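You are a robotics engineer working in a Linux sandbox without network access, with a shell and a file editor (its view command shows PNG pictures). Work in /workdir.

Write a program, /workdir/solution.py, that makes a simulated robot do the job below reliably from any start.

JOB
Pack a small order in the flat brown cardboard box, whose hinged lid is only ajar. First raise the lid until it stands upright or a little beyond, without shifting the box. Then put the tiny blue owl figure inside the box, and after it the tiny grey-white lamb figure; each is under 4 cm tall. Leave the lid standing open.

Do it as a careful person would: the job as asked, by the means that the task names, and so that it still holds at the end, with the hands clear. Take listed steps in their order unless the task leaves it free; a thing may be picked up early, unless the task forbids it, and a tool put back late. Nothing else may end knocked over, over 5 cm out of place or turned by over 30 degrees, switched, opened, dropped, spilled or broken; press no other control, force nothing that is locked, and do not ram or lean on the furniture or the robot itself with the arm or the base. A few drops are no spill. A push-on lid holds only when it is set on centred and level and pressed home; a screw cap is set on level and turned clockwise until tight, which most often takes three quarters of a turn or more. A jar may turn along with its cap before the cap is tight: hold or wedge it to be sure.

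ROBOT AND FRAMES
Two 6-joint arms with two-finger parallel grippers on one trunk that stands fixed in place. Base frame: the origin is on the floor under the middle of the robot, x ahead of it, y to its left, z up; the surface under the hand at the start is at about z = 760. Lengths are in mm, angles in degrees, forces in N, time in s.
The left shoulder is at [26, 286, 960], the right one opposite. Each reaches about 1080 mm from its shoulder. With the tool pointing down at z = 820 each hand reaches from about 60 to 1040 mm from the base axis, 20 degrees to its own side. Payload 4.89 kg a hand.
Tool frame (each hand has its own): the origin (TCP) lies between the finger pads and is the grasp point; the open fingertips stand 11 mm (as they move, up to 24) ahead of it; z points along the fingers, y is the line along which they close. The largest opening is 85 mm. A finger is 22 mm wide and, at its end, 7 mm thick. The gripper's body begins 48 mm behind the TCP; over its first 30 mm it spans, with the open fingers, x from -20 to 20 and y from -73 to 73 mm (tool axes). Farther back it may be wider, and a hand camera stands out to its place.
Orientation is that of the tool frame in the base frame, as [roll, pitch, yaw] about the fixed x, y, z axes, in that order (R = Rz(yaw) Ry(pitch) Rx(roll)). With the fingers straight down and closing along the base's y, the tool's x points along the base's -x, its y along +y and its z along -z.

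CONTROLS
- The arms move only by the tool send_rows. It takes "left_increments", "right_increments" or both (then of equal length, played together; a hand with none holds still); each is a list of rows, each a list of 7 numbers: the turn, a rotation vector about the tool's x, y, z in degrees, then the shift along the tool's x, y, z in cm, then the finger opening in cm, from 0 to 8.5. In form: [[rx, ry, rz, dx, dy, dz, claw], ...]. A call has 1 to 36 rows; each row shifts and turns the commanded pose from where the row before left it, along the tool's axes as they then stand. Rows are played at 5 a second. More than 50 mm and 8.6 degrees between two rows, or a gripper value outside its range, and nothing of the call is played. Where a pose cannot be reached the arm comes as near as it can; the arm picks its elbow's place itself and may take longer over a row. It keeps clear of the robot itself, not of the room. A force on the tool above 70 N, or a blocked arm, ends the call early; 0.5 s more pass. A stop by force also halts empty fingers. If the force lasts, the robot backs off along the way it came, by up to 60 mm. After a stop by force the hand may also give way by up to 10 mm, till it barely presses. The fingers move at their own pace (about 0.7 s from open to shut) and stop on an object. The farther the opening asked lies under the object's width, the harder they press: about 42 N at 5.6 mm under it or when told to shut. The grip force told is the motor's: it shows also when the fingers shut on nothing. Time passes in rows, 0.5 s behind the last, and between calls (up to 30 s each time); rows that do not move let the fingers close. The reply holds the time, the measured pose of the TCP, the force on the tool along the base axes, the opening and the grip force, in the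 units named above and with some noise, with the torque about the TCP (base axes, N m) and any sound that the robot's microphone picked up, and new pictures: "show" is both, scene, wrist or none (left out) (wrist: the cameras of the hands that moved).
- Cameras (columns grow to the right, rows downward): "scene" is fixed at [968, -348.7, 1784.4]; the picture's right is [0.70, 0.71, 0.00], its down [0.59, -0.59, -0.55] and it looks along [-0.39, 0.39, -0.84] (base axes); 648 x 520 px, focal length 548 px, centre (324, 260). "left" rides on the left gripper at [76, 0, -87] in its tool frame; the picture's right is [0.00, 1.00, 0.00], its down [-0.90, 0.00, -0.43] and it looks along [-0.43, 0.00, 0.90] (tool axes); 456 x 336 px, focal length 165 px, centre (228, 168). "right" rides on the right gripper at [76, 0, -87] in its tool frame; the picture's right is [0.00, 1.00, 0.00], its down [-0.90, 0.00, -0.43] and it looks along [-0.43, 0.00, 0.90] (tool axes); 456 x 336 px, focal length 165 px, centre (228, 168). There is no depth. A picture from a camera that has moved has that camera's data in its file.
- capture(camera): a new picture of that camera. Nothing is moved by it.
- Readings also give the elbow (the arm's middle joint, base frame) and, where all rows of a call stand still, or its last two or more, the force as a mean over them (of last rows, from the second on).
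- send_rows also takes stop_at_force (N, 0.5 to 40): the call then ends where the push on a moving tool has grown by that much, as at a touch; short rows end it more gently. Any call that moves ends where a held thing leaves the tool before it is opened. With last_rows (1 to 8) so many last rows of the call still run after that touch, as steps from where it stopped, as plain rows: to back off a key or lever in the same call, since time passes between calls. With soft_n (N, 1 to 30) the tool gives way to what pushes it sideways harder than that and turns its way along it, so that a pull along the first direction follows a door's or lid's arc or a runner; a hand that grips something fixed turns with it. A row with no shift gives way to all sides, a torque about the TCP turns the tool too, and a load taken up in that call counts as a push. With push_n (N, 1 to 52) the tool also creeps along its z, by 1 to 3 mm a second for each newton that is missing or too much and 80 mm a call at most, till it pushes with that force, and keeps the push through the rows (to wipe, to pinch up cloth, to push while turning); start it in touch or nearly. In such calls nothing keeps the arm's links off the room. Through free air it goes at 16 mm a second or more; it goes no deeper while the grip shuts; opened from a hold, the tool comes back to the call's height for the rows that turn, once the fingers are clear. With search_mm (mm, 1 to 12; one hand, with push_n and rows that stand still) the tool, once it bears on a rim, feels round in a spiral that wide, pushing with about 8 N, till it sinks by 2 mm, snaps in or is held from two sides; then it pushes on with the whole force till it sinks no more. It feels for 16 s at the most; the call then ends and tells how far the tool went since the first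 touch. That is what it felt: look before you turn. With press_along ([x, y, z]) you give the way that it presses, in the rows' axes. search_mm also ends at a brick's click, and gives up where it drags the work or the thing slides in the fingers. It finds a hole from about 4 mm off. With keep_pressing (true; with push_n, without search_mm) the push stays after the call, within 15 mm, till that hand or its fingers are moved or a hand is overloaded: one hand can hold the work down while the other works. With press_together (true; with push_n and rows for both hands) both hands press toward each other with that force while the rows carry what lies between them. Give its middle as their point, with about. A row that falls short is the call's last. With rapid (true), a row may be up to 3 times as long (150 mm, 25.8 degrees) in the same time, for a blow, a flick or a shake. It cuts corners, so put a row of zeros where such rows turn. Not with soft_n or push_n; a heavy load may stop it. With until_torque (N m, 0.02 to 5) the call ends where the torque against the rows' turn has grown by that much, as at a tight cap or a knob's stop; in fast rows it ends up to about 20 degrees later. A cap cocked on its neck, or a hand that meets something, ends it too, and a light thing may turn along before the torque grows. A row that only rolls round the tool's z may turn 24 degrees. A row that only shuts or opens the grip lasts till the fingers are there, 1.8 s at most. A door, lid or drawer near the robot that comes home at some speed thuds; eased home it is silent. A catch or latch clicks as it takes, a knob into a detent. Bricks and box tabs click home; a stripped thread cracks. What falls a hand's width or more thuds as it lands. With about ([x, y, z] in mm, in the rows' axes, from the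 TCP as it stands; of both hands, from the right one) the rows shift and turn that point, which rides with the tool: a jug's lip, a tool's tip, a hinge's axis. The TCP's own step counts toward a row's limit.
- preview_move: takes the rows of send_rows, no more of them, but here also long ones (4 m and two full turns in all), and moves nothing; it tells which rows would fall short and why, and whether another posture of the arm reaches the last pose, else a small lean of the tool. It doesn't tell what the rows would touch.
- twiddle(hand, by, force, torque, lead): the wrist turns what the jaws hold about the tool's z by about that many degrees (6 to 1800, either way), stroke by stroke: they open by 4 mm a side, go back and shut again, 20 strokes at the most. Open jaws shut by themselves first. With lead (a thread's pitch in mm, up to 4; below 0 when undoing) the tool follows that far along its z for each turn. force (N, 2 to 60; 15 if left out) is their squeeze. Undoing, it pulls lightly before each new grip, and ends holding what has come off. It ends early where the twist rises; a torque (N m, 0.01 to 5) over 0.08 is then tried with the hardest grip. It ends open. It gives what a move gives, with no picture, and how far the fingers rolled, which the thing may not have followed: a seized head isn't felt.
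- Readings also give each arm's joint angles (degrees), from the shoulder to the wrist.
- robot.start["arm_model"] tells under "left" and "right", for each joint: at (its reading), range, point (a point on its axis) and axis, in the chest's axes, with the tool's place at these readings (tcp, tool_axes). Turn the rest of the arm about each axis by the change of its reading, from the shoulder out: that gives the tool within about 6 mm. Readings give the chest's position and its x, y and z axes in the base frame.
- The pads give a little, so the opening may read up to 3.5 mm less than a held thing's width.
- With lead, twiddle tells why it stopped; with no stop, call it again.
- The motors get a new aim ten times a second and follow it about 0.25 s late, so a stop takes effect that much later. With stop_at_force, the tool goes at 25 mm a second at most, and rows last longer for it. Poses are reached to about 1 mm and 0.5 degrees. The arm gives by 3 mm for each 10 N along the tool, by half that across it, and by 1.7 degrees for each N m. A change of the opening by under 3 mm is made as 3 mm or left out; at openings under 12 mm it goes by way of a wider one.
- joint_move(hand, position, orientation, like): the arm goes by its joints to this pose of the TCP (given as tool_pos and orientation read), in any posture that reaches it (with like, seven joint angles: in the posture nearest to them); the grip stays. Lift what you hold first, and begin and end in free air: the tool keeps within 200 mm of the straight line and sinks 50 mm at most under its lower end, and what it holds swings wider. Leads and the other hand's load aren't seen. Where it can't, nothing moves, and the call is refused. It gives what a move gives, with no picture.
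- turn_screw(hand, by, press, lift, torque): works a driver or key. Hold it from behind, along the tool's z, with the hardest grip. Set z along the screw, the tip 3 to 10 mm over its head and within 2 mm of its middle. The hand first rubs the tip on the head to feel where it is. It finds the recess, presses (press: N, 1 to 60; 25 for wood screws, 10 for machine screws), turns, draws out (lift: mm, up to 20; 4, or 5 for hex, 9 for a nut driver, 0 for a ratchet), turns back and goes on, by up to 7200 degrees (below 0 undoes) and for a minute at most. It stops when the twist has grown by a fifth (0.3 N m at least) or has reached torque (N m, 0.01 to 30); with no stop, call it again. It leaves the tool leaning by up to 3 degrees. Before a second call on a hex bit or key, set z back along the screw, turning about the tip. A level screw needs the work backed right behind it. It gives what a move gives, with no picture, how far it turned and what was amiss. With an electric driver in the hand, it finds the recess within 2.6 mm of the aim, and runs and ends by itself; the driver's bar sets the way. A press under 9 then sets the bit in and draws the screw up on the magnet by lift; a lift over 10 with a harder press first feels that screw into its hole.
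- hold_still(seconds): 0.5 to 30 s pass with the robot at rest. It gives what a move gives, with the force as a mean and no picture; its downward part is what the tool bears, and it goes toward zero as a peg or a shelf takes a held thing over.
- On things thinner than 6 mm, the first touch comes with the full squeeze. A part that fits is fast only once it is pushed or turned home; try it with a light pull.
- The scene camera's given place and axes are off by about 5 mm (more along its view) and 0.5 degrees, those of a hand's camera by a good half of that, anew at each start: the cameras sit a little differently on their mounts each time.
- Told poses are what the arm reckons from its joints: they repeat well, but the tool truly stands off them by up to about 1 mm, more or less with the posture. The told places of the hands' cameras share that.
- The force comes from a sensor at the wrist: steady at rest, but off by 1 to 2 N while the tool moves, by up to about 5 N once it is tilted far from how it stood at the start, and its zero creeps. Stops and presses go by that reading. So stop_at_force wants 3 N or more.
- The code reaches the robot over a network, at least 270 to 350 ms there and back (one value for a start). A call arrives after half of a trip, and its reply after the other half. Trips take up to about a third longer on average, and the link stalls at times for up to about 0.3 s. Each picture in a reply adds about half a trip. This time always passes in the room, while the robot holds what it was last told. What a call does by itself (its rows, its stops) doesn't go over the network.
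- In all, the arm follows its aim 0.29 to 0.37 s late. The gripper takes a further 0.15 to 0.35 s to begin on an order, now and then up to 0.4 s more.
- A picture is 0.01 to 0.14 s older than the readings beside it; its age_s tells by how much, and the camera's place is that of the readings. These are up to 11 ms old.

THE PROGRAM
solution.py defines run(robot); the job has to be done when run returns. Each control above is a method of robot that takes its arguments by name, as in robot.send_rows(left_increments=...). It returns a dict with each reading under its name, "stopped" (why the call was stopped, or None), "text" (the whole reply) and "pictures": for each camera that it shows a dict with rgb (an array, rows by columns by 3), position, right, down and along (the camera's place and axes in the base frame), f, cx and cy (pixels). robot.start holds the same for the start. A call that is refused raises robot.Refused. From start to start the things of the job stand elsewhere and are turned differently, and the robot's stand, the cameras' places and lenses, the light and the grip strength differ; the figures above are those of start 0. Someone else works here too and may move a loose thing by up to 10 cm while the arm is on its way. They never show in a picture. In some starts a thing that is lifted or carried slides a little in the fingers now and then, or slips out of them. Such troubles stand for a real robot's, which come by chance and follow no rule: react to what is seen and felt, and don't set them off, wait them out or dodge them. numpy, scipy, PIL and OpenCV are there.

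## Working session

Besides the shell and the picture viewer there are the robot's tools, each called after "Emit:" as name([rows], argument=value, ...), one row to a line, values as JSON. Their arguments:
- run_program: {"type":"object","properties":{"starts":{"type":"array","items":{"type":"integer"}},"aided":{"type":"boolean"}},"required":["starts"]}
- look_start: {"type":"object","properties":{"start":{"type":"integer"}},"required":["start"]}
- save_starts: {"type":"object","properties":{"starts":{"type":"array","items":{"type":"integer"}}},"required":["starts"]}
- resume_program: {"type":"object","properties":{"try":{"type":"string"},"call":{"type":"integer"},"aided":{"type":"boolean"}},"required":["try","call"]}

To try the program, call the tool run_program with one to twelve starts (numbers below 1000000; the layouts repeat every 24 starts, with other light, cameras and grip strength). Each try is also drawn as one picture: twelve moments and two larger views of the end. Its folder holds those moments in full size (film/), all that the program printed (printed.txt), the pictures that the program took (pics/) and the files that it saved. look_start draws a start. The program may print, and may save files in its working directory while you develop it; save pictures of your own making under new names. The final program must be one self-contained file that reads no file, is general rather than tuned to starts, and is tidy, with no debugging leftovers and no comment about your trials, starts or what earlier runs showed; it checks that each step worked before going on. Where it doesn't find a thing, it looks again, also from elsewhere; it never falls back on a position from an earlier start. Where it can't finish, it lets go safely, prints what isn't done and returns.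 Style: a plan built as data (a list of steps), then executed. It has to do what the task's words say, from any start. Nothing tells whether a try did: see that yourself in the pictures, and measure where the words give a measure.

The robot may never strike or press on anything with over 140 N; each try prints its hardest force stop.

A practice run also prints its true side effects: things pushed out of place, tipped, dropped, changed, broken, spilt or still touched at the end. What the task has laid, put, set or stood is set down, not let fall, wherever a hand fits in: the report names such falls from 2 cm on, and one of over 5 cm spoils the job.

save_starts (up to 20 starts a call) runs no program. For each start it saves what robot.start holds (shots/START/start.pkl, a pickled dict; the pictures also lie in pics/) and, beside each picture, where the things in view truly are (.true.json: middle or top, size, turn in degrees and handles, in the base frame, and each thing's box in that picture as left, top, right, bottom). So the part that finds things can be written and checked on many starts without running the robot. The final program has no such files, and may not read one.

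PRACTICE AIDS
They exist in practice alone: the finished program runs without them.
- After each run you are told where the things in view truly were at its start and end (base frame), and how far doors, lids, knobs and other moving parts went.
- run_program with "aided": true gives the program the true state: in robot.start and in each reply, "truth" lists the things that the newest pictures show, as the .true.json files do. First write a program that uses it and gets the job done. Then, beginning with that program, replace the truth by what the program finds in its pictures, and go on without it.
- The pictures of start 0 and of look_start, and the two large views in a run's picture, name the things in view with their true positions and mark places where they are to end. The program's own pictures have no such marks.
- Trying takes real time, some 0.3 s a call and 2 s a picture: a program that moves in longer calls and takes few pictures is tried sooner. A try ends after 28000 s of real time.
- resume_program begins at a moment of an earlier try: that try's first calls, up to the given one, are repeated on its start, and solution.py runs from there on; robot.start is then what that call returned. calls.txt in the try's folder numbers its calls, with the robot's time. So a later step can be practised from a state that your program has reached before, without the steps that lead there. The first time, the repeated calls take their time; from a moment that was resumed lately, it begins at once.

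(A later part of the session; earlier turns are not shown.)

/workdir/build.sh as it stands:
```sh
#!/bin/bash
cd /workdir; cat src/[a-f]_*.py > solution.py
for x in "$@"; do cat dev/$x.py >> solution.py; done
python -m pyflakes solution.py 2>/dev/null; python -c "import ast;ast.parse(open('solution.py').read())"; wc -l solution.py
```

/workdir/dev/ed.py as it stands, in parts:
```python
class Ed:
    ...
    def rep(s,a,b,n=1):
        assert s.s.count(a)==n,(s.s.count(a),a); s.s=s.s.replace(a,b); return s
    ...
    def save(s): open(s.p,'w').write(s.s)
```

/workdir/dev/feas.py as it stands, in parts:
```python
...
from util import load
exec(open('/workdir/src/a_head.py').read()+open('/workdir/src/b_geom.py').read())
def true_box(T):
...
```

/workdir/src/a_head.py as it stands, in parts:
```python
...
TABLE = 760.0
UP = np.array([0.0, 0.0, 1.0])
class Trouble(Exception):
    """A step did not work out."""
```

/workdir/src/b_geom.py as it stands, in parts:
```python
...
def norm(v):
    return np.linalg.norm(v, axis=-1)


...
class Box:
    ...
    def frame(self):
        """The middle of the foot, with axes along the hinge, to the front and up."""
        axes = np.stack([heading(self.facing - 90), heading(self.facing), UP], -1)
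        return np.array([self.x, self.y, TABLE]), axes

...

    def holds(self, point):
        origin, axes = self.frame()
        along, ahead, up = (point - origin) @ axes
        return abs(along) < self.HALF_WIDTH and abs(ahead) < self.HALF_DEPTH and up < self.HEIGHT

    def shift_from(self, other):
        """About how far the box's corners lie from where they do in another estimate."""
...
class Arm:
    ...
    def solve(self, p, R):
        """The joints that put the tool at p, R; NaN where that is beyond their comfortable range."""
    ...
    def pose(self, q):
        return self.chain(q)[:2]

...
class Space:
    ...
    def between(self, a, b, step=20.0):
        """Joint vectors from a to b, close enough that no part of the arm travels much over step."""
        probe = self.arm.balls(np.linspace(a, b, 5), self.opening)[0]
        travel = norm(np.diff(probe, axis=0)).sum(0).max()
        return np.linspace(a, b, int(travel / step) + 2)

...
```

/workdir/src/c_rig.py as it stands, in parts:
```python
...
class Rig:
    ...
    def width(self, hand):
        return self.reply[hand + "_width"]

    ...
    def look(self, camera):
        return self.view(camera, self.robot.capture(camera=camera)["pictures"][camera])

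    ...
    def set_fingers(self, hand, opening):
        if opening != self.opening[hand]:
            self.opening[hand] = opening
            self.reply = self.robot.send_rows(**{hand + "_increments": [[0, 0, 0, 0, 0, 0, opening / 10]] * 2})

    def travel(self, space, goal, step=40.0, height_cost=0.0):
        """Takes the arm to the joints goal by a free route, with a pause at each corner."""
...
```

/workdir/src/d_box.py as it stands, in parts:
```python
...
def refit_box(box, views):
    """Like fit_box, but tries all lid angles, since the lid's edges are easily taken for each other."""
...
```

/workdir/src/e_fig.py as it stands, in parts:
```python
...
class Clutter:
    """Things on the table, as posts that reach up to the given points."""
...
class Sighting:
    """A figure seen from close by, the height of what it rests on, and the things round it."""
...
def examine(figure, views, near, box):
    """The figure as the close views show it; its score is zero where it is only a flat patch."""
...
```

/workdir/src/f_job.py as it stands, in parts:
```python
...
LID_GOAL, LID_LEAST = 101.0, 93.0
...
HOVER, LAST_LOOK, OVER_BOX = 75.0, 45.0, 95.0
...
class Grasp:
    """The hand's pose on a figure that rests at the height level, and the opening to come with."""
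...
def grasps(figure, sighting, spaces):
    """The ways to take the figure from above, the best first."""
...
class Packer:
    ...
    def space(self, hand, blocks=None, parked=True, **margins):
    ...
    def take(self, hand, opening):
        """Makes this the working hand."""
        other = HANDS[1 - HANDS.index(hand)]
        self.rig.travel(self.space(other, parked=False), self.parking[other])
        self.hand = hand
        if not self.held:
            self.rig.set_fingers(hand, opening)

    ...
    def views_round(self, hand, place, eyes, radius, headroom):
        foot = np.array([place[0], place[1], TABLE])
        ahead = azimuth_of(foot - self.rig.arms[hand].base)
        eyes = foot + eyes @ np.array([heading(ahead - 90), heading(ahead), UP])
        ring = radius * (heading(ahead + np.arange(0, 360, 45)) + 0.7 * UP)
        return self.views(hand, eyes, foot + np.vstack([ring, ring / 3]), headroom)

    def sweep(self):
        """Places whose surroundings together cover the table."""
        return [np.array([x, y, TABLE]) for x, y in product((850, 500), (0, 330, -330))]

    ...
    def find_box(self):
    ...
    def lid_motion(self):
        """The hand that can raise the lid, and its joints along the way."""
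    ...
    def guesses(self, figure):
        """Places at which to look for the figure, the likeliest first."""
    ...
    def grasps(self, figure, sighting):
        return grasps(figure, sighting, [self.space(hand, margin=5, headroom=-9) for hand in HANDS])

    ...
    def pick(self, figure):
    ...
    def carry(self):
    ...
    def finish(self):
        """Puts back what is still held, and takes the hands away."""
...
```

```bash
cd /workdir; cat src/d_box.py src/e_fig.py
```

```text
# ---------------------------------------------------------------- seeing the box

def yellowness(tone):
    return tone[..., 2] - tone[..., 1]


def cardboard(view):
    """For each pixel, how like cardboard it is: as red as the wood, but less yellow."""
    tone = cv2.GaussianBlur(view.tone, (0, 0), 1.0)
    return np.exp(-((yellowness(tone) + 0.15) / 0.085) ** 4 - (tone[..., 1] / 0.2) ** 4)


def box_panels(box):
    """The box's flat panels, each as a corner and two sides."""
    w, d, h = box.HALF_WIDTH, box.HALF_DEPTH - box.WALL / 2, box.HEIGHT
    tab, flap, side = box.TAB_HALF_WIDTH, box.FLAP_HALF_WIDTH, w - box.WALL / 2
    body = [[(-w, s * d, 0), (2 * w, 0, 0), (0, 0, h)] for s in (-1, 1)]
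    body += [[(s * side, -d, 0), (0, 2 * d, 0), (0, 0, h)] for s in (-1, 1)]
    body += [[(-side, -d, 2), (2 * side, 0, 0), (0, 2 * d, 0)]]
    lid = [[(-w, 0, 0), (2 * w, 0, 0), (0, box.LID_LENGTH, 0)],
           [(-tab, box.LID_LENGTH, 0), (2 * tab, 0, 0), (0, box.TAB_END - box.LID_LENGTH, 0)],
           [(-flap, box.FLAP_AT, 0), (2 * flap, 0, 0), (0, 0, -box.FLAP_DEPTH)]]
    return np.concatenate([np.array(part) @ axes.T + np.outer([1, 0, 0], origin)
                           for part, (origin, axes) in ((body, box.frame()), (lid, box.lid_frame()))])


def box_edges(box):
    """Points along the box's edges, and the edges' directions there."""
    w, d, h = box.HALF_WIDTH, box.HALF_DEPTH, box.HEIGHT
    tab, flap, length = box.TAB_HALF_WIDTH, box.FLAP_HALF_WIDTH - 8, box.LID_LENGTH
    corners = [(-w, -d), (w, -d), (w, d), (-w, d), (-w, -d)]
    body = [[(*corner, z) for corner in corners] for z in (0, h)]
    body += [[(*corner, 0), (*corner, h)] for corner in corners[:4]]
    lid = [[(-w, 0, 0), (-w, length, 0), (-tab, length, 0), (-tab, box.TAB_END, 0),
            (tab, box.TAB_END, 0), (tab, length, 0), (w, length, 0), (w, 0, 0)],
           [(-flap, box.FLAP_AT, -box.FLAP_DEPTH), (flap, box.FLAP_AT, -box.FLAP_DEPTH)]]
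    points, directions = [], []
    for lines, (origin, axes) in ((body, box.frame()), (lid, box.lid_frame())):
        for line in map(np.array, lines):
            for a, b in zip(line, line[1:]):
                count = int(norm(b - a) / 7)
                points.append(origin + np.linspace(a, b, 2 * count + 1)[1::2] @ axes.T)
                directions += [axes @ unit(b - a)] * count
    return np.concatenate(points), np.array(directions)


def hidden_by(box, points, eye):
    """Which of the points the box's panels hide from the eye."""
    hidden = False
    for corner, a, b in box_panels(box):
        to_panel = np.linalg.inv([a, b, unit(np.cross(a, b))])
        near, far = (eye - corner) @ to_panel, (points - corner) @ to_panel
        crosses = (near[..., 2] * far[..., 2] < 0) & (abs(far[..., 2]) > 1.5)
        share = near[..., 2] / np.where(crosses, near[..., 2] - far[..., 2], 1.0)
        hit = (near + (far - near) * share[..., None])[..., :2]
        hidden = hidden | crosses & np.all((hit > 0) & (hit < 1), -1)
    return hidden


def edge_strength(view, pixels, normals, reach):
    """How clearly, from 0 to 1, a cardboard edge runs through each pixel moved along its normal."""
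    offsets = np.arange(-reach - 1.5, reach + 1.6, 0.5)
    spots = pixels[:, None] + offsets[:, None] * normals[:, None]
    along = normals[:, None, ::-1] * [1, -1]
    tone = np.mean([view.sample(view.tone, spots + k * along) for k in (-1.5, 0, 1.5)], axis=0)
    before, after = tone[:, :-6], tone[:, 6:]
    change = np.hypot((after - before)[..., 0] / 0.25, yellowness(after - before) / 0.08)
    brown = np.maximum(*(np.exp(-(yellowness(side) / 0.3 + 0.4) ** 4 - (side[..., 1] / 0.25) ** 4)
                         for side in (before, after)))
    clear = view.sample(view.clear, spots).min(1) > 0.99
    return offsets[3:-3], brown * change ** 2 / (1 + change ** 2), clear


def fit_box(box, views, reaches=(20, 14, 10, 7, 5, 4, 3), fit_lid=True):
    """Draws the box's outline onto the edges in the views, whose cameras may sit a little off.

    Returns the box and its support: the mean strength of the edges found on the outline.
    """
    fields = ("x", "y", "facing", "lid")
    cameras = sorted({view.camera for view in views})
    play = np.concatenate([(0.3, 0.3, 0.6) if camera in HANDS else (1.2, 1.2, 1.2) for camera in cameras])
    mounts = np.zeros(len(play))
    support = 0.0
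    for reach in reaches:
        points, directions = box_edges(box)
        nudged = [box_edges(replace(box, **{field: getattr(box, field) + 1}))[0] for field in fields]
        stiffness = np.diag(np.r_[0.05, 0.05, 0.2, 2.0 if fit_lid else 1e9, 0.05 / play ** 2])
        pull = -stiffness @ np.r_[np.zeros(4), mounts]
        found = []
        for view in views:
            mount = 3 * cameras.index(view.camera) + np.arange(3)
            shift = view.axes @ mounts[mount]
            pixels = view.project(points + shift)
            along = view.project(points + shift + directions) - pixels
            normals = along[:, ::-1] * [1, -1] / (norm(along)[:, None] + 1e-9)
            size = max(np.median(view.pixel_size(points)), 0.6)
            offsets, strength, clear = edge_strength(view, pixels, normals, max(round(reach / size), 2))
            use = clear & (norm(along) * size > 0.3) & ~hidden_by(box, points + shift, view.position)
            strength = strength[use]
            peaks = strength * (strength == ndimage.maximum_filter1d(strength, 5, axis=1))
            best = np.argmax(peaks * np.exp(-0.7 * (offsets / offsets[-1]) ** 2), axis=1)
            weight = peaks[np.arange(len(best)), best] ** 2 / (1 + (2 * offsets[best] / offsets[-1]) ** 2)
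            moved = nudged + [points + axis for axis in view.axes.T]
            slopes = np.zeros((len(best), len(pull)))
            slopes[:, np.r_[:4, 4 + mount]] = np.stack(
                [dot(view.project(p + shift) - pixels, normals)[use] for p in moved], -1)
            stiffness += slopes.T * weight @ slopes
            pull += slopes.T * weight @ offsets[best]
            found += list(peaks[:, abs(offsets) <= max(1.5, 2.5 / size)].max(1))
        step = np.linalg.solve(stiffness, pull)
        box = replace(box, **{field: float(getattr(box, field) + change) for field, change in zip(fields, step)})
        mounts += step[4:]
        support = np.sum(found) / (len(found) + 10)
    return box, support


def coverage(box, view, likeness):
    """How much more cardboard than other things the box's silhouette covers, in units of the lid's area."""
    silhouette = np.zeros(likeness.shape, np.uint8)
    for corners in np.array([(1, 0, 0), (1, 1, 0), (1, 1, 1), (1, 0, 1)]) @ box_panels(box):
        cv2.fillConvexPoly(silhouette, np.int32(view.project(corners).clip(-9999, 9999).round()), 1)
    pixel = view.pixel_size(box.lid_frame()[0] + 80 * UP)
    return np.sum(silhouette * view.clear * (2 * likeness - 1)) * pixel ** 2 / (2 * box.HALF_WIDTH * box.LID_LENGTH)


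def refit_box(box, views):
    """Like fit_box, but tries all lid angles, since the lid's edges are easily taken for each other."""
    box, _ = fit_box(box, views)
    images = [cardboard(view) for view in views]

    def merit(fit):
        return fit[1] + np.mean([coverage(fit[0], view, image) for view, image in zip(views, images)])

    box, _ = max((fit_box(replace(box, lid=lid), views, (6, 4, 3)) for lid in range(5, 116, 3)), key=merit)
    return fit_box(box, views, (7, 5, 4, 3, 3))


def box_guesses(views, lids, near=None):
    """Poses in which the box's panels fall on cardboard in all views, and its surroundings don't."""
    likeness = [np.dstack([cardboard(view) * view.clear, view.clear]) for view in views]

    def share(centres, shapes, unseen):
        seen = sum(view.sample(image, view.project(centres[..., None, :] + shape)).sum(-2)
                   for view, image, shape in zip(views, likeness, shapes))
        return (seen[..., 0] + 8 * unseen) / (seen[..., 1] + 8)

    centres = table_grid(20.0)
    core = np.array(list(product((-55, 0, 55), (-55, 0, 55), (5, 55))))
    ring = 175 * heading(np.arange(0, 360, 15))
    score = share(centres, [core] * len(views), 0) - 0.7 * share(centres, [ring] * len(views), 1)
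    if near is not None:
        score[norm(centres - near.frame()[0]) > 150] = -2
    peaks = (score == ndimage.maximum_filter(score, 9)) & (score > score.max() - 0.25)
    steps = np.arange(-50, 51, 10.0)
    inside = np.array(list(product([1], (0.04, 0.5, 0.96), (0.06, 0.5, 0.94))))
    guesses = []
    for centre in centres[peaks][np.argsort(-score[peaks])[:3]]:
        places = centre + grid(steps, steps, 0).reshape(-1, 3)
        for facing, lid in product(range(0, 360, 10), lids):
            box = Box(centre[0], centre[1], facing, lid)
            points, directions = (part[::4] for part in box_edges(box))
            around = []
            for view in views:
                rays = unit(points - view.position)
                aside = 14 * unit(np.cross(rays, directions))
                beside = np.concatenate([points + aside, points - aside])
                behind = view.position + 3 * (beside - view.position)
                around.append(beside[~hidden_by(box, behind, view.position)] - centre)
            shape = (inside @ box_panels(box)).reshape(-1, 3) - centre
            fit = share(places, [shape] * len(views), 0) - share(places, around, 1)
            guesses.append((fit.max(), Box(*places[fit.argmax(), :2], facing, lid)))
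    best = []
    for _, box in sorted(guesses, key=lambda guess: -guess[0]):
        if all(box.shift_from(other) > 35 or box.lid != other.lid for other in best):
            best.append(box)
    return best[:4 + 2 * len(lids)]


def find_box(views, lids, near=None):
    """The box that the views support best, and its support; lids are rough angles to start from."""
    guesses = box_guesses(views, lids, near) + ([] if near is None else [near])
    return refit_box(max((fit_box(guess, views) for guess in guesses), key=lambda fit: fit[1])[0], views)


# ---------------------------------------------------------------- seeing the clutter

def smooth(image, sigma):
    return cv2.GaussianBlur(image, (0, 0), sigma)


def bare_wood(view):
    """For each pixel, how like the bare table it is."""
    return np.exp(-(view.tone[..., 1] / 0.1) ** 4 - (view.tone[..., 2] / 0.14) ** 4)


def texture(view):
    """The picture's fine detail and colours, which the arm's moving shadow leaves alone, and its mask."""
    light = view.tone[..., 0]
    return np.dstack([2 * (light - smooth(light, 4.0)), view.tone[..., 1:], view.clear])


def surface_points(views, top):
    """For each view the points that it sees, by matching it with the others on level planes up to top.

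    Where the match is in doubt, the point is NaN.
    """
    images = [texture(view) for view in views]
    corners = np.float32([[100, 100], [300, 100], [300, 200], [100, 200]])
    clouds = []
    for view, image in zip(views, images):
        drop = view.position[2] - TABLE
        heights = view.position[2] - 1 / np.linspace(1 / (drop + 20), 1 / (drop - top), 56)
        costs = []
        for z in heights:
            misfits = []
            for other, other_image in zip(views, images):
                if other is not view:
                    warp = cv2.getPerspectiveTransform(np.float32(other.project(view.at_height(corners, z))), corners)
                    seen = cv2.warpPerspective(other_image, warp, image.shape[1::-1])
                    misfit = np.minimum(cv2.transform(cv2.absdiff(seen, image), np.array([[1, 1, 1, 0]])), 0.6)
                    misfits.append(smooth(np.where(seen[..., 3] > 0.99, misfit, 0.3), 2.0))
            costs.append((sum(misfits) - np.max(misfits, axis=0)) / (len(misfits) - 1))
        costs = np.array(costs)
        best = costs.argmin(0)
        inner = best.clip(1, len(heights) - 2)
        below, least, above = (np.take_along_axis(costs, inner[None] + k, 0)[0] for k in (-1, 0, 1))
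        level = inner + ((below - above) / (below + above - 2 * least + 1e-6)).clip(-1, 1) / 2
        rival = np.where(abs(np.arange(len(heights))[:, None, None] - best) > 4, costs, 9).min(0)
        sure = (view.clear > 0) & (best == inner) & (least < 0.8 * rival - 0.005)
        z = np.where(sure, np.interp(level, np.arange(len(heights)), heights), np.nan)
        clouds.append(view.at_height(view.pixels(), z[..., None]))
    return clouds


def agreed_points(views, clouds, tolerance):
    """The points that another view has at the same place, without stray specks."""
    agreed = []
    for cloud in clouds:
        points = cloud[np.isfinite(cloud[..., 2])]
        votes = sum(norm(view.sample(np.float32(other), view.project(points).round()) - points) < tolerance
                    for view, other in zip(views, clouds) if other is not cloud)
        agreed.append(points[votes > 0])
    points = np.concatenate(agreed)
    return points[cKDTree(points).query(points, [20])[0][:, 0] < tolerance]


class Clutter:
    """Things on the table, as posts that reach up to the given points."""
    CELL = 5.0

    def __init__(self, points=()):
        cells = np.unique(np.round(np.reshape(points, (-1, 3)) / self.CELL), axis=0) * self.CELL
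        posts = np.concatenate([cells - drop * UP for drop in np.arange(0, 300, self.CELL)])
        self.tree = cKDTree(np.unique(posts[posts[:, 2] > TABLE], axis=0))

    def distance(self, points):
        return self.tree.query(np.nan_to_num(points), distance_upper_bound=120)[0]


# ---------------------------------------------------------------- seeing the figures

@dataclass(frozen=True)
class Figure:
    """A small figure: its size, and its colours, each as a weight, a tone (see View) and that tone's spread."""
    name: str
    height: float
    width: float
    colours: tuple

    def likeness(self, view):
        return np.max([weight * np.exp(-np.sum(np.float32((view.tone - tone) / spread) ** 4, -1))
                       for weight, tone, spread in self.colours], axis=0)

    def outline(self, view, centres, axis, scale, count):
        """Pixels round the figure's outline at these centres, with its thickness scaled."""
        middle = view.project(centres)
        rays = unit(centres - view.position)
        right = unit(np.cross(view.axes[:, 1], rays))
        across = np.stack([right, np.cross(rays, right)], -2)
        slopes = view.project(centres[..., None, :] + across) - middle[..., None, :]
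        spine = (across @ axis * (self.height - self.width) / 2)[..., None, :]
        normals = heading(np.arange(count) * 360 / count)[:, :2]
        offsets = np.tanh(dot(normals, spine))[..., None] * spine + normals * scale * self.width / 2
        return middle[..., None, :] + offsets @ slopes

    def match(self, views, images, centres, axis=UP, gap=2.5, box=None):
        """How well, up to 1, the figure at each centre covers a patch of likeness in the views that see it."""
        total, count = 0.0, 0.0
        for view, image in zip(views, images):
            middle = view.project(centres)
            core = view.sample(image, self.outline(view, centres, axis, 0.6, 8)).mean(-1)
            ring = np.sort(view.sample(image, self.outline(view, centres, axis, gap, 16)), -1)
            seen = view.sample(view.clear, middle)
            if box:
                seen = seen * ~hidden_by(box, centres, view.position)
            total += seen * (0.75 * core + 0.25 * view.sample(image, middle) - (ring[..., -4:].mean(-1) + ring.mean(-1)) / 2)
            count += seen
        return total / np.maximum(count, min(len(views), 2))


OWL = Figure("owl", 34.0, 17.5, ((1.0, (-0.45, -0.53, -0.84), (0.9, 0.15, 0.2)),      # blue
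                                 (0.6, (-0.2, -0.42, -0.7), (0.9, 0.1, 0.12))))       # blue with white
LAMB = Figure("lamb", 38.0, 19.5, ((1.0, (-0.05, -0.22, -0.48), (0.85, 0.11, 0.12)),  # grey
                                   (0.5, (-0.3, 0.15, -0.5), (0.7, 0.35, 0.1))))      # red trim


def spots(figure, views, places, box, before=None):
    """The centres above these places that look like the figure, each with its score, the best first.

    Those on bare wood score higher, and so do those that have changed since the view before.
    """
    images = [figure.likeness(view) for view in views]
    centres = places + np.array([8.0, 18.0, 30.0])[:, None, None, None] * UP
    scores = figure.match(views, images, centres, box=box)
    if before:
        change = smooth(views[0].tone - before.tone, 1.0) * before.clear[..., None] / (0.3, 0.1, 0.1)
        fresh = np.sqrt(images[0]) * np.tanh(norm(change) ** 2).astype(np.float32)
        scores += 1.5 * figure.match(views[:1], [fresh], centres, box=box)
    peaks = (scores == ndimage.maximum_filter(scores, (5, 11, 11))) & (scores > 0.2)
    centres, scores = centres[peaks], scores[peaks]
    for view in views:
        scores += 0.3 * view.sample(bare_wood(view), figure.outline(view, centres, UP, 2.5, 16)).mean(-1) / len(views)
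    return sorted(zip(centres, scores), key=lambda spot: -spot[1])


def fit_figure(figure, views, near, box, axes=None, lift=np.arange(4.0, 56.0, 3.0)):
    """The centre and long axis with which the figure, standing or lying, fits the views best; and how well."""
    images = [smooth(figure.likeness(view), 1.5 / view.pixel_size(near)) for view in views]
    axes = [UP, *heading(np.arange(0, 180, 15))] if axes is None else axes
    steps = np.arange(-30.0, 31.0, 3.0)
    centres = np.array(list(product(near[0] + steps, near[1] + steps, TABLE + lift)))
    rough = centres[figure.match(views, images, centres, box=box).argmax()]
    steps = np.arange(-7.5, 8.0, 1.5)
    centres = rough + np.array(list(product(steps, steps, 1.5 * steps if len(lift) > 1 else [0])))
    scores = np.array([figure.match(views, images, centres, axis, 1.5, box) for axis in axes])
    best = scores.max(1).argmax()
    weights = np.exp((scores[best] - scores.max()) / 0.02)
    return weights @ centres / weights.sum(), axes[best], scores.max()


@dataclass(frozen=True)
class Sighting:
    """A figure seen from close by, the height of what it rests on, and the things round it."""
    centre: np.ndarray
    axis: np.ndarray
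    score: float
    level: float
    around: Clutter


def examine(figure, views, near, box):
    """The figure as the close views show it; its score is zero where it is only a flat patch."""
    centre, axis, score = fit_figure(figure, views, near, box)
    points = agreed_points(views, surface_points(views, 85.0), 4.0)
    points = points[norm((points - centre)[:, :2]) < 140]
    on_table = (abs(points[:, 2] - TABLE) < 12) & (views[0].sample(bare_wood(views[0]), views[0].project(points)) > 0.5)
    camera_error = (np.median(points[on_table, 2]) - TABLE) * UP if on_table.sum() > 300 else 0 * UP
    centre, points = centre - camera_error, points - camera_error
    spine = (figure.height - figure.width) / 2
    offsets = points - centre
    apart = norm((offsets - np.clip(offsets @ axis, -spine, spine)[:, None] * axis)[:, :2]) - figure.width / 2
    ground = np.percentile(np.r_[points[(apart > 5) & (apart < 25), 2], TABLE], 35)
    level = max(TABLE, min(ground, centre[2] - figure.width / 2 - spine * axis[2]))
    top = points[apart < -2, 2]
    solid = centre[2] - ground > 0.25 * figure.width and (len(top) < 40 or np.percentile(top, 85) - ground > 8)
    return Sighting(centre, axis, score * solid, level, Clutter(points[(apart > 8) & (points[:, 2] > level + 9)]))
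```

```bash
cd /workdir; cat src/f_job.py; cat dev/logger.py dev/dropper.py dev/show.sh
```

```text
# ---------------------------------------------------------------- planning the hand's poses

LID_GOAL, LID_LEAST = 101.0, 93.0
UNDER_TAB = 176.0
HOVER, LAST_LOOK, OVER_BOX = 75.0, 45.0, 95.0
GRIP_AHEAD = 10.0


def viewpoints(space, now, eyes, targets, box):
    """Joints that bring the hand's camera to each of the eyes, or all a little aside, with the targets in view.

    The hand is turned alike at all of them, so that an error in the camera's mount shifts all views alike.
    """
    steps = np.arange(-160.0, 161.0, 40.0)
    shifts = np.array(list(product(steps, steps, (0, 45, 90))))
    eyes = eyes + shifts[:, None]
    R = np.array([tool_frame(*lean) for lean in product(range(0, 360, 15), range(-20, 61, 10))])
    unhidden = ~hidden_by(box, targets, eyes[..., None, :]) if box else True
    in_view = []
    for turn in R:
        right, down, ahead = np.moveaxis((targets - eyes[..., None, :]) @ (turn @ HAND_CAMERA_AXES), -1, 0)
        in_view.append(np.mean(unhidden & (abs(right) < 1.2 * ahead) & (abs(down / ahead + 0.4) < 0.5), (1, 2)))
    R = R[:, None, None]
    q = space.arm.solve(eyes - R @ HAND_CAMERA, R)
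    costs = norm(shifts * [1, 1, 1.5]) - 600 * np.array(in_view) + 0.6 * norm(q - now).mean(-1)
    q = q.reshape(-1, *q.shape[2:])
    best = space.cheapest(q, costs.ravel())
    return [] if best is None else q[best]


def under_tab(box, R, gap=0.0):
    """The tool's place at which the shut fingers, turned as R, lie gap under the lid's tab."""
    hinge, axes = box.lid_frame()
    corners = np.array(list(product((-FINGER_HALF_WIDTH, FINGER_HALF_WIDTH), (-FINGER_THICKNESS, FINGER_THICKNESS),
                                    range(-34, 1, 2)))) @ R.T @ axes
    tip = UNDER_TAB - corners[:, 1].min()
    top = corners[tip + corners[:, 1] <= box.TAB_END, 2].max()
    return hinge + axes @ [0, tip, -2 - top - gap] - FINGER_TIP * R[:, 2]


def lid_sweep(box, aside, roll):
    """Poses that take the shut fingers under the tab, push it round its arc and leave it."""
    lids = np.linspace(box.lid, LID_GOAL, 14)
    R = [tool_frame(box.facing + 180 + aside, np.interp(lid, (25, LID_GOAL), (50, 5)), roll) for lid in lids]
    arc = [under_tab(replace(box, lid=lid), turn) for lid, turn in zip(lids, R)]
    under = under_tab(box, R[0], 12.0)
    ready = under + 60 * box.lid_frame()[1][:, 1]
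    away = arc[-1] - 35 * replace(box, lid=LID_GOAL).lid_frame()[1][:, 2]
    return np.array([ready, under, *arc, away, away + 70 * UP]), np.array([R[0], R[0], *R, R[-1], R[-1]])


@dataclass(frozen=True)
class Grasp:
    """The hand's pose on a figure that rests at the height level, and the opening to come with."""
    hand: str
    p: np.ndarray
    R: np.ndarray
    tilt: float
    opening: float
    level: float


def grasps(figure, sighting, spaces):
    """The ways to take the figure from above, the best first."""
    standing = sighting.axis[2] > 0.5
    leans = np.array(list(product(range(0, 360, 10), (5, 15, 25, 33, 40))))
    tilts = leans[:, 1]
    R = np.array([tool_frame(*lean) for lean in leans])
    tips = (FINGER_TIP - GRIP_AHEAD) * cos(tilts) + FINGER_HALF_WIDTH * sin(tilts)
    p = sighting.centre - GRIP_AHEAD * R[..., 2]
    p[:, 2] += sighting.level + tips + (5 if standing else 1) - sighting.centre[2]
    askew = abs(R[..., 1] @ sighting.axis)
    opening = figure.width + (26 if standing else 32)
    room = np.inf
    for balls in (hand_balls(opening), hand_balls(figure.width + 10)):
        centres = p[:, None] + balls[:, :3] @ R.transpose(0, 2, 1)
        room = np.minimum(room, (sighting.around.distance(centres) - balls[:, 3]).min(-1))
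    found = []
    for space in spaces:
        q = space.arm.solve(p[:, None] + np.outer([0, HOVER], UP), R[:, None])
        stretch = np.maximum(45 - q[:, 0, 2], 0)
        costs = 4 * np.maximum(12 - room, 0) + 80 * askew + 0.6 * abs(tilts - 13) + stretch + 0.15 * abs(q[:, 0, 5])
        for i in np.flatnonzero(replace(space, opening=opening).slack(q).min(-1) >= 0):
            found.append((costs[i], Grasp(space.arm.hand, p[i], R[i], tilts[i], opening, sighting.level)))
    return [grasp for _, grasp in sorted(found, key=lambda pair: pair[0])]


def placing(grasp, box, others, space):
    """The hand's pose at which the held figure rests on the box's floor, apart from the others; or None."""
    origin, axes = box.frame()
    places = np.array(list(product((-60, -30, 0, 30, 60), (-30, -10, 10, 30), [0])), float)
    leans = np.array(list(product(range(0, 360, 15), np.arange(grasp.tilt, -1, -8)[:4])))
    R = np.array([tool_frame(*lean) for lean in leans])[:, None]
    centres = origin + places @ axes.T
    p = centres - GRIP_AHEAD * R[..., 2]
    p[..., 2] = grasp.p[2] - grasp.level + box.FLOOR
    q = space.arm.solve(p[..., None, :] + np.outer([0, 30, 60, OVER_BOX], UP), R[:, None])
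    costs = (0.5 * norm(q[..., -1, :] - space.arm.solve(grasp.p[None], grasp.R[None]))
             + 12 * (grasp.tilt - leans[:, 1:]) + abs(places[:, 1] - 10))
    if others:
        gap = np.min([norm((centres - other)[:, :2]) for other in others], axis=0)
        costs += np.where(gap < 45, np.nan, 2 * np.maximum(70 - gap, 0))
    else:
        costs -= abs(places[:, 0])
    for margin in (16.0, 8.0):
        best = replace(space, margin=margin).cheapest(q.reshape(-1, 4, 6), costs.ravel())
        if best is not None:
            return p.reshape(-1, 3)[best], R[best // len(places), 0]
    return None


# ---------------------------------------------------------------- the job

class Packer:
    """The steps of the job, and what is known of the table. One hand works while the other is parked."""
    # Camera places: round the box along its axes; round a figure to the arm's right, ahead and up.
    BOX_EYES = np.array([(-130, 110, 420), (0, 20, 440), (130, 110, 420)], float)
    INSIDE_EYES = np.array([(-45, 30, 250), (45, 30, 250)], float)
    HIGH_EYES = np.array([(0, -230, 440), (-60, -160, 440), (0, -90, 440), (60, -160, 440)], float)
    CLOSE_EYES = np.array([(0, -130, 215), (-65, -70, 215), (0, -10, 215), (65, -70, 215)], float)
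    SURE, FAIR = 0.5, 0.38

    def __init__(self, robot):
        self.rig = Rig(robot)
        self.parking = {hand: arm.solve(np.array([380.0, 560.0 * arm.side, 1150.0]), tool_frame(180, 0))
                        for hand, arm in self.rig.arms.items()}
        self.hand = None
        self.box = None
        self.tall = Clutter()
        self.packed = {}
        self.last_seen = {}
        self.trail = []
        self.held = None

    def space(self, hand, blocks=None, parked=True, **margins):
        other = HANDS[1 - HANDS.index(hand)]
        balls = self.rig.arms[other].balls(self.parking[other], 85.0) if parked else self.rig.balls(other)
        if blocks is None:
            blocks = self.box.blocks() if self.box else []
        figures = [Block(centre, np.eye(3), (-12, -12, -20), (12, 12, 20)) for centre in self.packed.values()]
        opening = min(self.rig.width(hand), 85.0)
        return Space(self.rig.arms[hand], opening, balls, (*blocks, *figures, self.tall), **margins)

    def take(self, hand, opening):
        """Makes this the working hand."""
        other = HANDS[1 - HANDS.index(hand)]
        self.rig.travel(self.space(other, parked=False), self.parking[other])
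        self.hand = hand
        if not self.held:
            self.rig.set_fingers(hand, opening)

    def go_home(self):
        for hand in sorted(HANDS, key=lambda hand: hand != self.hand):
            self.rig.travel(self.space(hand, parked=False), self.rig.home[hand])
            self.rig.set_fingers(hand, 85.0)

    def views(self, hand, eyes, targets, headroom):
        """Pictures of the targets from the hand's camera, taken from as near to the eyes as may be."""
        self.take(hand, 85.0)
        views = []
        for q in viewpoints(self.space(hand, headroom=headroom), self.rig.joints(hand), eyes, targets, self.box):
            self.rig.travel(self.space(hand), q)
            views.append(self.rig.look(hand))
        return views

    def views_round(self, hand, place, eyes, radius, headroom):
        foot = np.array([place[0], place[1], TABLE])
        ahead = azimuth_of(foot - self.rig.arms[hand].base)
        eyes = foot + eyes @ np.array([heading(ahead - 90), heading(ahead), UP])
        ring = radius * (heading(ahead + np.arange(0, 360, 45)) + 0.7 * UP)
        return self.views(hand, eyes, foot + np.vstack([ring, ring / 3]), headroom)

    def sweep(self):
        """Places whose surroundings together cover the table."""
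        return [np.array([x, y, TABLE]) for x, y in product((850, 500), (0, 330, -330))]

    # The box

    def find_box(self):
        views = list(self.rig.first_views.values())
        box, support = find_box(views, (25,))
        for place in self.sweep()[::-1]:
            if support > 0.4:
                break
            views = self.views_round("left" if place[1] > 0 else "right", place, self.HIGH_EYES[::2], 170, 280)
            box, support = find_box(views + [self.rig.look("scene")], (25, 60, 100))
        if support <= 0.4:
            raise Trouble("the box is not in sight")
        self.box = box
        self.hand = self.lid_motion()[0]

    def survey_box(self):
        """Looks at the box from above: where it is, how far its lid is open, and what is in it."""
        for _ in range(3):
            origin, axes = self.box.frame()
            views = [view for eye in origin + self.BOX_EYES @ axes.T
                     for view in self.views(self.hand, eye[None], box_edges(self.box)[0][::12], 275)]
            box, support = refit_box(self.box, views)
            if support < 0.5:
                box, support = find_box(views + [self.rig.look("scene")], (25, 50, 75, 100), self.box)
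            shift, self.box = box.shift_from(self.box), box
            if support > 0.4 and shift < 40:
                break
        else:
            self.box = None
            raise Trouble("the box is not where it was")
        if box.lid >= LID_LEAST:
            self.look_inside()

    def look_inside(self):
        origin, axes = self.box.frame()
        floor = origin + grid(np.arange(-99, 100, 3), np.arange(-75, 76, 3), 0) @ axes.T
        targets = floor[::22, ::25].reshape(-1, 3) + 10 * UP
        views = self.views(self.hand, origin + self.INSIDE_EYES @ axes.T, targets, 90)
        self.packed = {}
        for figure in (OWL, LAMB):
            for centre, score in spots(figure, views, floor, self.box):
                if score > self.FAIR and all(norm((centre - other)[:2]) > 17 for other in self.packed.values()):
                    self.packed[figure] = centre
                    break

    def confirm_box(self, camera):
        """Makes sure that the box has not been moved since it was surveyed."""
        view = self.rig.look(camera)
        box, support = fit_box(self.box, [view], (7, 5, 4, 3), fit_lid=False)
        if support < 0.25 or box.shift_from(self.box) > 14:
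            raise Trouble("the box seems to have been moved")

    def lid_motion(self):
        """The hand that can raise the lid, and its joints along the way."""
        ways = product((0, 20, -20, 35, -35, 50, -50, 65, -65), (0, 180), HANDS)
        for aside, roll, hand in sorted(ways, key=lambda way: abs(way[0]) + way[1] / 8 + (way[2] != self.hand)):
            space = replace(self.space(hand, self.box.walls(), margin=5, headroom=60), opening=0.0)
            q = space.arm.solve(*lid_sweep(self.box, aside, roll))
            if space.slack(q).min() >= 0 and abs(np.diff(q, axis=0)).max() < 40:
                return hand, q
        raise Trouble("no hand reaches the lid's tab")

    def raise_lid(self):
        hand, q = self.lid_motion()
        poses = list(zip(*self.rig.arms[hand].pose(q)))
        self.take(hand, 0.0)
        self.rig.travel(self.space(hand), q[0])
        self.confirm_box(hand)
        try:
            self.rig.move(hand, poses[:2], step=15, stop_at_force=8)
        except Trouble:
            self.rig.move(hand, poses[:1], step=15)
            raise
        self.box = replace(self.box, lid=LID_GOAL)
        self.rig.move(hand, [*poses[2:-2], *poses[-3:]], step=20)

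    # The figures

    def guesses(self, figure):
        """Places at which to look for the figure, the likeliest first."""
        first = self.rig.first_views["scene"]
        if figure in self.last_seen:
            yield self.last_seen[figure]
        elif not self.trail:
            yield from (centre for centre, _ in spots(figure, [first], table_grid(4.0), None)[:2])
        self.go_home()
        best = [centre for centre, _ in spots(figure, [self.rig.look("scene")], table_grid(4.0), self.box, first)]
        yield from best[:1] + self.trail + best[1:4] + self.sweep()

    def grasps(self, figure, sighting):
        return grasps(figure, sighting, [self.space(hand, margin=5, headroom=-9) for hand in HANDS])

    def locate(self, figure):
        """Looks at each guess from high up, which also shows what stands tall there, and then from close by."""
        sightings = []
        for guess in self.guesses(figure):
            reach = self.grasps(figure, Sighting(guess, UP, 0, TABLE, Clutter()))
            hand = reach[0].hand if reach else "left" if guess[1] > 0 else "right"
            views = self.views_round(hand, guess, self.HIGH_EYES, 170, 280)
            if not views:
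                continue
            points = agreed_points(views, surface_points(views, 270.0), 12.0)
            apart = np.min([block.distance(points) for block in self.box.blocks()], axis=0)
            self.tall = Clutter(points[(points[:, 2] > TABLE + 55) & (apart > 40) & (norm(points - guess) < 400)])
            steps = np.arange(-200, 200, 4.0)
            found = spots(figure, views, grid(guess[0] + steps, guess[1] + steps, TABLE), self.box)
            fresh = [centre for centre, score in sorted(found, key=lambda spot: norm(spot[0] - guess) / 400 - spot[1])
                     if (score > 0.45 or norm(centre - guess) < 30)
                     and all(norm(centre - sighting.centre) > 30 for sighting in sightings)]
            for centre in fresh[:2]:
                views = self.views_round(hand, centre, self.CLOSE_EYES, 60, 70)
                if views:
                    sightings.append(examine(figure, views, centre, self.box))
                    if sightings[-1].score > self.SURE:
                        return sightings[-1]
        raise Trouble(f"the {figure.name} is not in sight")

    def placing(self, grasp):
        space = replace(self.space(grasp.hand, headroom=-9), opening=grasp.opening)
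        return placing(grasp, self.box, list(self.packed.values()), space)

    def pick(self, figure):
        sighting = self.locate(figure)
        self.last_seen[figure] = sighting.centre
        best_of_lean = {}
        for grasp in self.grasps(figure, sighting):
            best_of_lean.setdefault((grasp.hand, grasp.tilt), grasp)
        grasp = next(filter(self.placing, best_of_lean.values()), None)
        if grasp is None:
            raise Trouble(f"no hand can take the {figure.name} to the box")
        rig, hand, p, R = self.rig, grasp.hand, grasp.p, grasp.R
        self.take(hand, grasp.opening)
        rig.travel(self.space(hand), rig.arms[hand].solve(p + HOVER * UP, R))
        try:
            rig.move(hand, [(p + LAST_LOOK * UP, R)], step=15, stop_at_force=5)
            view = rig.look(hand)
            view.clear[:] = 1
            centre, _, score = fit_figure(figure, [view], sighting.centre, None, [sighting.axis],
                                          sighting.centre[2:] - TABLE)
            if score < 0.5 * sighting.score or norm(centre - sighting.centre) > 10:
                raise Trouble(f"the {figure.name} is no longer where it was seen")
            p = p + centre - sighting.centre
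            if rig.follow(hand, [(p + 35 * UP, R), (p, R)], step=5, stop_at_force=4):
                p = rig.pose(hand)[0] + 2 * UP
                if p[2] > grasp.p[2] + 0.45 * figure.height:
                    raise Trouble(f"the fingers met something beside the {figure.name}")
                rig.move(hand, [(p, R)])
            rig.set_fingers(hand, 0.0)
            if not 0.55 * figure.width < rig.width(hand) < figure.height + 3:
                rig.set_fingers(hand, grasp.opening)
                raise Trouble(f"the fingers missed the {figure.name}")
            self.held = replace(grasp, p=p)
        finally:
            rig.move(hand, [(rig.pose(hand)[0] * [1, 1, 0] + (grasp.p[2] + HOVER) * UP, R)], step=15)

    def set_down(self, p, R):
        """Lowers the held figure from above p until it rests, lets go and rises."""
        rig, grasp = self.rig, self.held
        try:
            if not rig.follow(grasp.hand, [(p + 15 * UP, R)], step=5, stop_at_force=4):
                rig.follow(grasp.hand, [(p - 14 * UP, R)], step=2, stop_at_force=3)
            if rig.pose(grasp.hand)[0][2] > p[2] + 22:
                raise Trouble("the hand met something on its way down")
            rig.set_fingers(grasp.hand, min(rig.width(grasp.hand) + 22, grasp.opening + 5))
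            self.held = None
        finally:
            rig.move(grasp.hand, [(p + OVER_BOX * UP, R)], step=15)

    def carry(self):
        grasp = self.held
        place = self.placing(grasp)
        if place is None:
            raise Trouble("the hand does not fit into the box")
        p, R = place
        over = self.rig.arms[grasp.hand].solve(p + OVER_BOX * UP, R)
        self.rig.travel(self.space(grasp.hand), over, step=30, height_cost=0.01)
        self.confirm_box(grasp.hand)
        self.set_down(p, R)

    def pack(self, figure):
        try:
            if not self.held:
                self.pick(figure)
            self.carry()
        except Trouble:
            if self.held and self.rig.width(self.hand) < 0.4 * figure.width:
                lost = self.rig.pose(self.hand)[0]
                self.trail = list(np.linspace(lost, self.held.p, 4)[:3])
                self.last_seen.pop(figure)
                self.held = None
            raise
        self.trail = []

    def finish(self):
        """Puts back what is still held, and takes the hands away."""
        if self.held:
            p, R = self.held.p, self.held.R
            self.rig.travel(self.space(self.hand), self.rig.arms[self.hand].solve(p + HOVER * UP, R))
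            self.set_down(p, R)
        self.go_home()


@dataclass(frozen=True)
class Step:
    """What to do, how, and how to tell from the last look at the box that it is done."""
    name: str
    act: Callable
    done: Callable


PLAN = [
    Step("find the box", Packer.find_box, lambda job: job.box is not None),
    Step("raise the lid", Packer.raise_lid, lambda job: job.box is not None and job.box.lid >= LID_LEAST),
    Step("put the owl in the box", lambda job: job.pack(OWL), lambda job: OWL in job.packed),
    Step("put the lamb in the box", lambda job: job.pack(LAMB), lambda job: LAMB in job.packed),
]
ATTEMPTS = 6


def run(robot):
    job = Packer(robot)
    tried = []

    def attempt(name, action):
        try:
            action(job)
        except (Trouble, robot.Refused) as trouble:
            print(f"Trouble while trying to {name}: {trouble}")

    while (undone := [step for step in PLAN if not step.done(job)]) and tried.count(undone[0]) < ATTEMPTS:
        tried.append(undone[0])
        attempt(undone[0].name, undone[0].act)
        if job.box:
            attempt("look at the box", Packer.survey_box)
    attempt("take the hands away", Packer.finish)
    print("Not done: " + "; ".join(step.name for step in undone) if undone else "The order is packed.")


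# ======== dev logging
import pickle as _pk, time as _time, sys as _sys
_LOG=[]; _T={}; _P=[]
def _note(r):
    for t in r.get('truth',[]) or []:
        if t['name']=='mailer box' and 'top' in t: continue
        _T[t['name']]=t
def _say(*a): _P.append(' '.join(str(x) for x in a))
def _who():
    f=_sys._getframe(2); n=[]
    while f:
        if f.f_code.co_name in('survey_box','look_inside','confirm_box','pick','find_box','guesses','locate','carry','raise_lid'): n.append(f.f_code.co_name)
        f=f.f_back
    return '<'.join(n)
_SET=[0]
def _look(self,camera):
    r=self.robot.capture(camera=camera); _note(r); v=self.view(camera,r['pictures'][camera])
    v.idx=len(_LOG)
    _LOG.append(dict(tag=_who(),cam=camera,pic=r['pictures'][camera],T=dict(_T),seen=[t['name'] for t in r.get('truth',[]) or []],q={h:self.joints(h) for h in HANDS},w={h:self.width(h) for h in HANDS}))
    return v
Rig.look=_look
_CALLS=[]
def _idx(a):
    if isinstance(a,View): return ('view',getattr(a,'idx',None))
    if isinstance(a,list) and a and isinstance(a[0],View): return ('views',[getattr(v,'idx',v.camera) for v in a])
    if isinstance(a,Figure): return a.name
    if isinstance(a,Box): return ('box',a.x,a.y,a.facing,a.lid)
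    if isinstance(a,np.ndarray) and a.size>100: return None
    return a
def _tb():
    if 'mailer lid' not in _T: return None
    l=_T['mailer lid'];piv=np.array(l['pivot']);az=azimuth_of(np.array(l['axis']))+90
    c=piv+85*heading(az); return Box(c[0],c[1],az,l['now'])
def _r(x,n=0): return np.round(np.asarray(x,float),n).tolist()
def _wrap(name,show):
    f=globals()[name]
    def g(*a,**k):
        t=_time.process_time(); out=f(*a,**k); who=_who()
        _CALLS.append((name,who,[_idx(x) for x in a]))
        s=show(a,out,who)
        if s: _say(name,who,s,f'{_time.process_time()-t:.1f}s')
        return out
    globals()[name]=g
def _sb(a,out,who):
    b,s=out; t=_tb()
    return f'{_r([b.x,b.y,b.facing,b.lid],1)} sup {s:.2f}'+(f' err {_r([b.x-t.x,b.y-t.y,(b.facing-t.facing+180)%360-180,b.lid-t.lid],1)}' if t else '')
def _tf(F):
    t=_T.get(F.name+' figure'); return f" true {t['centre']} tilt {t['tilt']}" if t and 'centre' in t else ''
_wrap('refit_box',_sb)
_wrap('fit_box',lambda a,o,w: _sb(a,o,w)+f' shift {o[0].shift_from(a[0]):.1f}' if w.startswith('confirm') else None)
_wrap('spots',lambda a,o,w: a[0].name+' '+' '.join(f'{s:.2f}@{_r(c)}' for c,s in o[:3])+_tf(a[0]))
_wrap('fit_figure',lambda a,o,w: f'{a[0].name} {_r(o[0],1)} axis {_r(o[1],1)} {o[2]:.2f}'+_tf(a[0]))
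_wrap('examine',lambda a,o,w: f'{_r(o.centre,1)} score {o.score:.2f} level {o.level:.1f} n {o.around.tree.n}')
_wrap('agreed_points',lambda a,o,w: None)
_wrap('surface_points',lambda a,o,w: 'ok')
_pl=Packer.placing
def _placing(self,g):
    o=_pl(self,g); _say('placing',g.hand,'tilt',g.tilt,'az',_r(azimuth_of(g.R[:,2])),_r(g.p,1),'->',o and (_r(o[0]),_r(azimuth_of(o[1][:,2])),_r(np.degrees(np.arccos(-o[1][2,2]))))); return o
Packer.placing=_placing
_fo=Rig.follow
def _follow(self,hand,poses,**k):
    o=_fo(self,hand,poses,**k)
    if o or 'stop_at_force' in k: _say('follow',_who(),(o or '')[:70],'short',_r(self.pose(hand)[0]-poses[-1][0],1),'w',self.width(hand))
    return o
Rig.follow=_follow
_sf=Rig.set_fingers
def _setf(self,hand,o):
    _sf(self,hand,o)
    if o==0: _say('shut',hand,self.width(hand))
Rig.set_fingers=_setf
_run=run
def run(robot):
    _note(robot.start)
    for c,p in robot.start['pictures'].items():
        _LOG.append(dict(tag='start',cam=c,pic=p,T=dict(_T),q={h:np.delete(robot.start[h+'_joint angles'],2) for h in HANDS},w={h:robot.start[h+'_width'] for h in HANDS}))
    try: _run(robot)
    finally:
        _pk.dump(dict(start={k:v for k,v in robot.start.items() if k!='pictures'},log=_LOG,calls=_CALLS),open('log.pkl','wb'))
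        open('dev.txt','w').write('\n'.join(_P)+f'\ncpu {_time.process_time():.0f}\n')


# ======== dev: drop each figure once, to practise the recovery
_carry=Packer.carry; _dropped=[]
def _drop_carry(self):
    n=len(self.packed)
    if n in _dropped: return _carry(self)
    _dropped.append(n)
    rng=np.random.default_rng(int(abs(self.rig.first_views['scene'].position.sum())*10)+n)
    g=self.held; h=g.hand; arm=self.rig.arms[h]; owl=self.last_seen[OWL] if OWL in self.last_seen else _owl[0]
    _owl[:]=[owl]
    for _ in range(100):
        p=owl+[rng.uniform(-260,-60),rng.uniform(-60,230),0]; p[2]=g.p[2]+80
        q=arm.solve(p,g.R)
        if self.space(h).slack(q)>=-5: break
    self.rig.travel(self.space(h),q,step=30)
    self.rig.set_fingers(h,40); self.rig.set_fingers(h,0)
    _say('DROPPED at',_r(p))
    raise Trouble('dev drop')
_owl=[]
Packer.carry=_drop_carry
#!/bin/bash
for r in "$@"; do echo == $r; grep -v -e surface_points -e "follow[^(]*  short" -e "^spots look_inside<survey_box [a-z]*  true" /workdir/runs/$r/dev.txt | sed -e 's/ [0-9.]*s$//' -e 's/\.0\([],]\)/\1/g' -e 's/<locate//; s/<pick//; s/<survey_box//' -e 's/stopped in row.*short/STOP short/' | cut -c1-170; done
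```

```bash
cd /workdir; cat dev/ed.py; cp -r src dev/src_v8; python - <<'E'
import sys; sys.path.insert(0,'dev')
from ed import Ed
e=Ed('src/b_geom.py')
e.rep('''    def holds(self, point):
        origin, axes = self.frame()
        along, ahead, up = (point - origin) @ axes
        return abs(along) < self.HALF_WIDTH and abs(ahead) < self.HALF_DEPTH and up < self.HEIGHT

''','')
e.save()
e=Ed('src/f_job.py')
e.rep('''        self.last_seen = {}
        self.trail = []
''','''        self.last_seen = {}
        self.not_found = set()
        self.trail = []
''')
e.rep('''        self.hand = hand
        if not self.held:
            self.rig.set_fingers(hand, opening)
''','''        self.hand = hand
        if not (self.held and self.held.hand == hand):
            self.rig.set_fingers(hand, opening)
''')
e.rep('''        views = list(self.rig.first_views.values())
        box, support = find_box(views, (25,))
        for place in self.sweep()[::-1]:
            if support > 0.4:
                break
            views = self.views_round("left" if place[1] > 0 else "right", place, self.HIGH_EYES[::2], 170, 280)
            box, support = find_box(views + [self.rig.look("scene")], (25, 60, 100))
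        if support <= 0.4:
            raise Trouble("the box is not in sight")
        self.box = box
        self.hand = self.lid_motion()[0]
''','''        unmoved = self.hand is None
        box, support = find_box(list(self.rig.first_views.values()), (25,)) if unmoved else (None, 0)
        for place in self.sweep()[::-1]:
            if support > 0.4:
                break
            views = self.views_round(hand_beside(place[1]), place, self.HIGH_EYES[::2], 170, 280)
            box, support = find_box(views + [self.rig.look("scene")], (25, 60, 100))
        if support <= 0.4:
            raise Trouble("the box is not in sight")
        self.box = box
        self.hand = self.hand or hand_beside(box.y)
        if box.lid < LID_LEAST:
            self.hand = self.lid_motion()[0]
''')
e.rep('''            box, support = refit_box(self.box, views)
''','''            box, support = refit_box(self.box, views) if views else (None, 0)
''')
e.rep('''        views = self.views(self.hand, origin + self.INSIDE_EYES @ axes.T, targets, 90)
        self.packed = {}
''','''        views = self.views(self.hand, origin + self.INSIDE_EYES @ axes.T, targets, 90)
        if not views:
            raise Trouble("the hand's camera cannot look into the box")
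        self.packed = {}
''')
e.rep('''        sightings = []
        for guess in self.guesses(figure):
            reach = self.grasps(figure, Sighting(guess, UP, 0, TABLE, Clutter()))
            hand = reach[0].hand if reach else "left" if guess[1] > 0 else "right"
''','''        ruled_out = list(self.packed.values())
        for guess in self.guesses(figure):
            reach = self.grasps(figure, Sighting(guess, UP, 0, TABLE, Clutter()))
            hand = reach[0].hand if reach else hand_beside(guess[1])
''')
e.rep('''                     and all(norm(centre - sighting.centre) > 30 for sighting in sightings)]
''','''                     and all(norm(centre - other) > 25 for other in ruled_out)]
''')
e.rep('''                    sightings.append(examine(figure, views, centre, self.box))
                    if sightings[-1].score > self.SURE:
                        return sightings[-1]
        raise Trouble(f"the {figure.name} is not in sight")
''','''                    sighting = examine(figure, views, centre, self.box)
                    if sighting.score > (self.FAIR if figure in self.not_found else self.SURE):
                        return sighting
                    ruled_out.append(sighting.centre)
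        self.not_found.add(figure)
        raise Trouble(f"the {figure.name} is not in sight")
''')
e.rep('''        p, R = place
        over = self''','''        p, R = place
        self.take(grasp.hand, 0.0)
        over = self''')
e.between('    def pack(self, figure):','    def finish(self):','''    def check_grip(self):
        """Notes where to look for a figure that has slipped out of the fingers."""
        if self.held and self.rig.width(self.held.hand) < 0.4 * self.held.figure.width:
            print(f"The {self.held.figure.name} has slipped out of the fingers.")
            self.trail = list(np.linspace(self.rig.pose(self.held.hand)[0], self.held.p, 4)[:3])
            del self.last_seen[self.held.figure]
            self.held = None

    def pack(self, figure):
        if not self.held:
            self.pick(figure)
        self.carry()
        self.trail = []

''')
e.rep('''            p, R = self.held.p, self.held.R
            self.rig.travel(self.space(self.hand), self.rig.arms[self.hand].solve(p + HOVER * UP, R))
''','''            hand, p, R = self.held.hand, self.held.p, self.held.R
            self.take(hand, 0.0)
            self.rig.travel(self.space(hand), self.rig.arms[hand].solve(p + HOVER * UP, R))
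''')
e.rep('''            print(f"Trouble while trying to {name}: {trouble}")
''','''            print(f"Trouble while trying to {name}: {trouble}")
        job.check_grip()
''')
e.rep('''    """The hand's pose on a figure that rests at the height level, and the opening to come with."""
    hand: str
''','''    """The hand's pose on a figure that rests at the height level, and the opening to come with."""
    figure: Figure
    hand: str
''')
e.rep('Grasp(space.arm.hand, p[i]','Grasp(figure, space.arm.hand, p[i]')
e.rep('''def viewpoints(space''','''def hand_beside(y):
    return "left" if y > 0 else "right"


def viewpoints(space''')
e.save()
E
sed -n '/def check_grip/,/def finish/p' src/f_job.py; ./build.sh logger; awk 'length>120{print FILENAME": "FNR": "length}' src/*.py
```

```text
class Ed:
    def __init__(s,name): s.p='/workdir/'+name; s.s=open(s.p).read()
    def rep(s,a,b,n=1):
        assert s.s.count(a)==n,(s.s.count(a),a); s.s=s.s.replace(a,b); return s
    def between(s,a,b,new):
        i=s.s.index(a); j=s.s.index(b,i); s.s=s.s[:i]+new+s.s[j:]; return s
    def save(s): open(s.p,'w').write(s.s)
    def check_grip(self):
        """Notes where to look for a figure that has slipped out of the fingers."""
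        if self.held and self.rig.width(self.held.hand) < 0.4 * self.held.figure.width:
            print(f"The {self.held.figure.name} has slipped out of the fingers.")
            self.trail = list(np.linspace(self.rig.pose(self.held.hand)[0], self.held.p, 4)[:3])
            del self.last_seen[self.held.figure]
            self.held = None

    def pack(self, figure):
        if not self.held:
            self.pick(figure)
        self.carry()
        self.trail = []

    def finish(self):
1346 solution.py
src/e_fig.py: 112: 125
```

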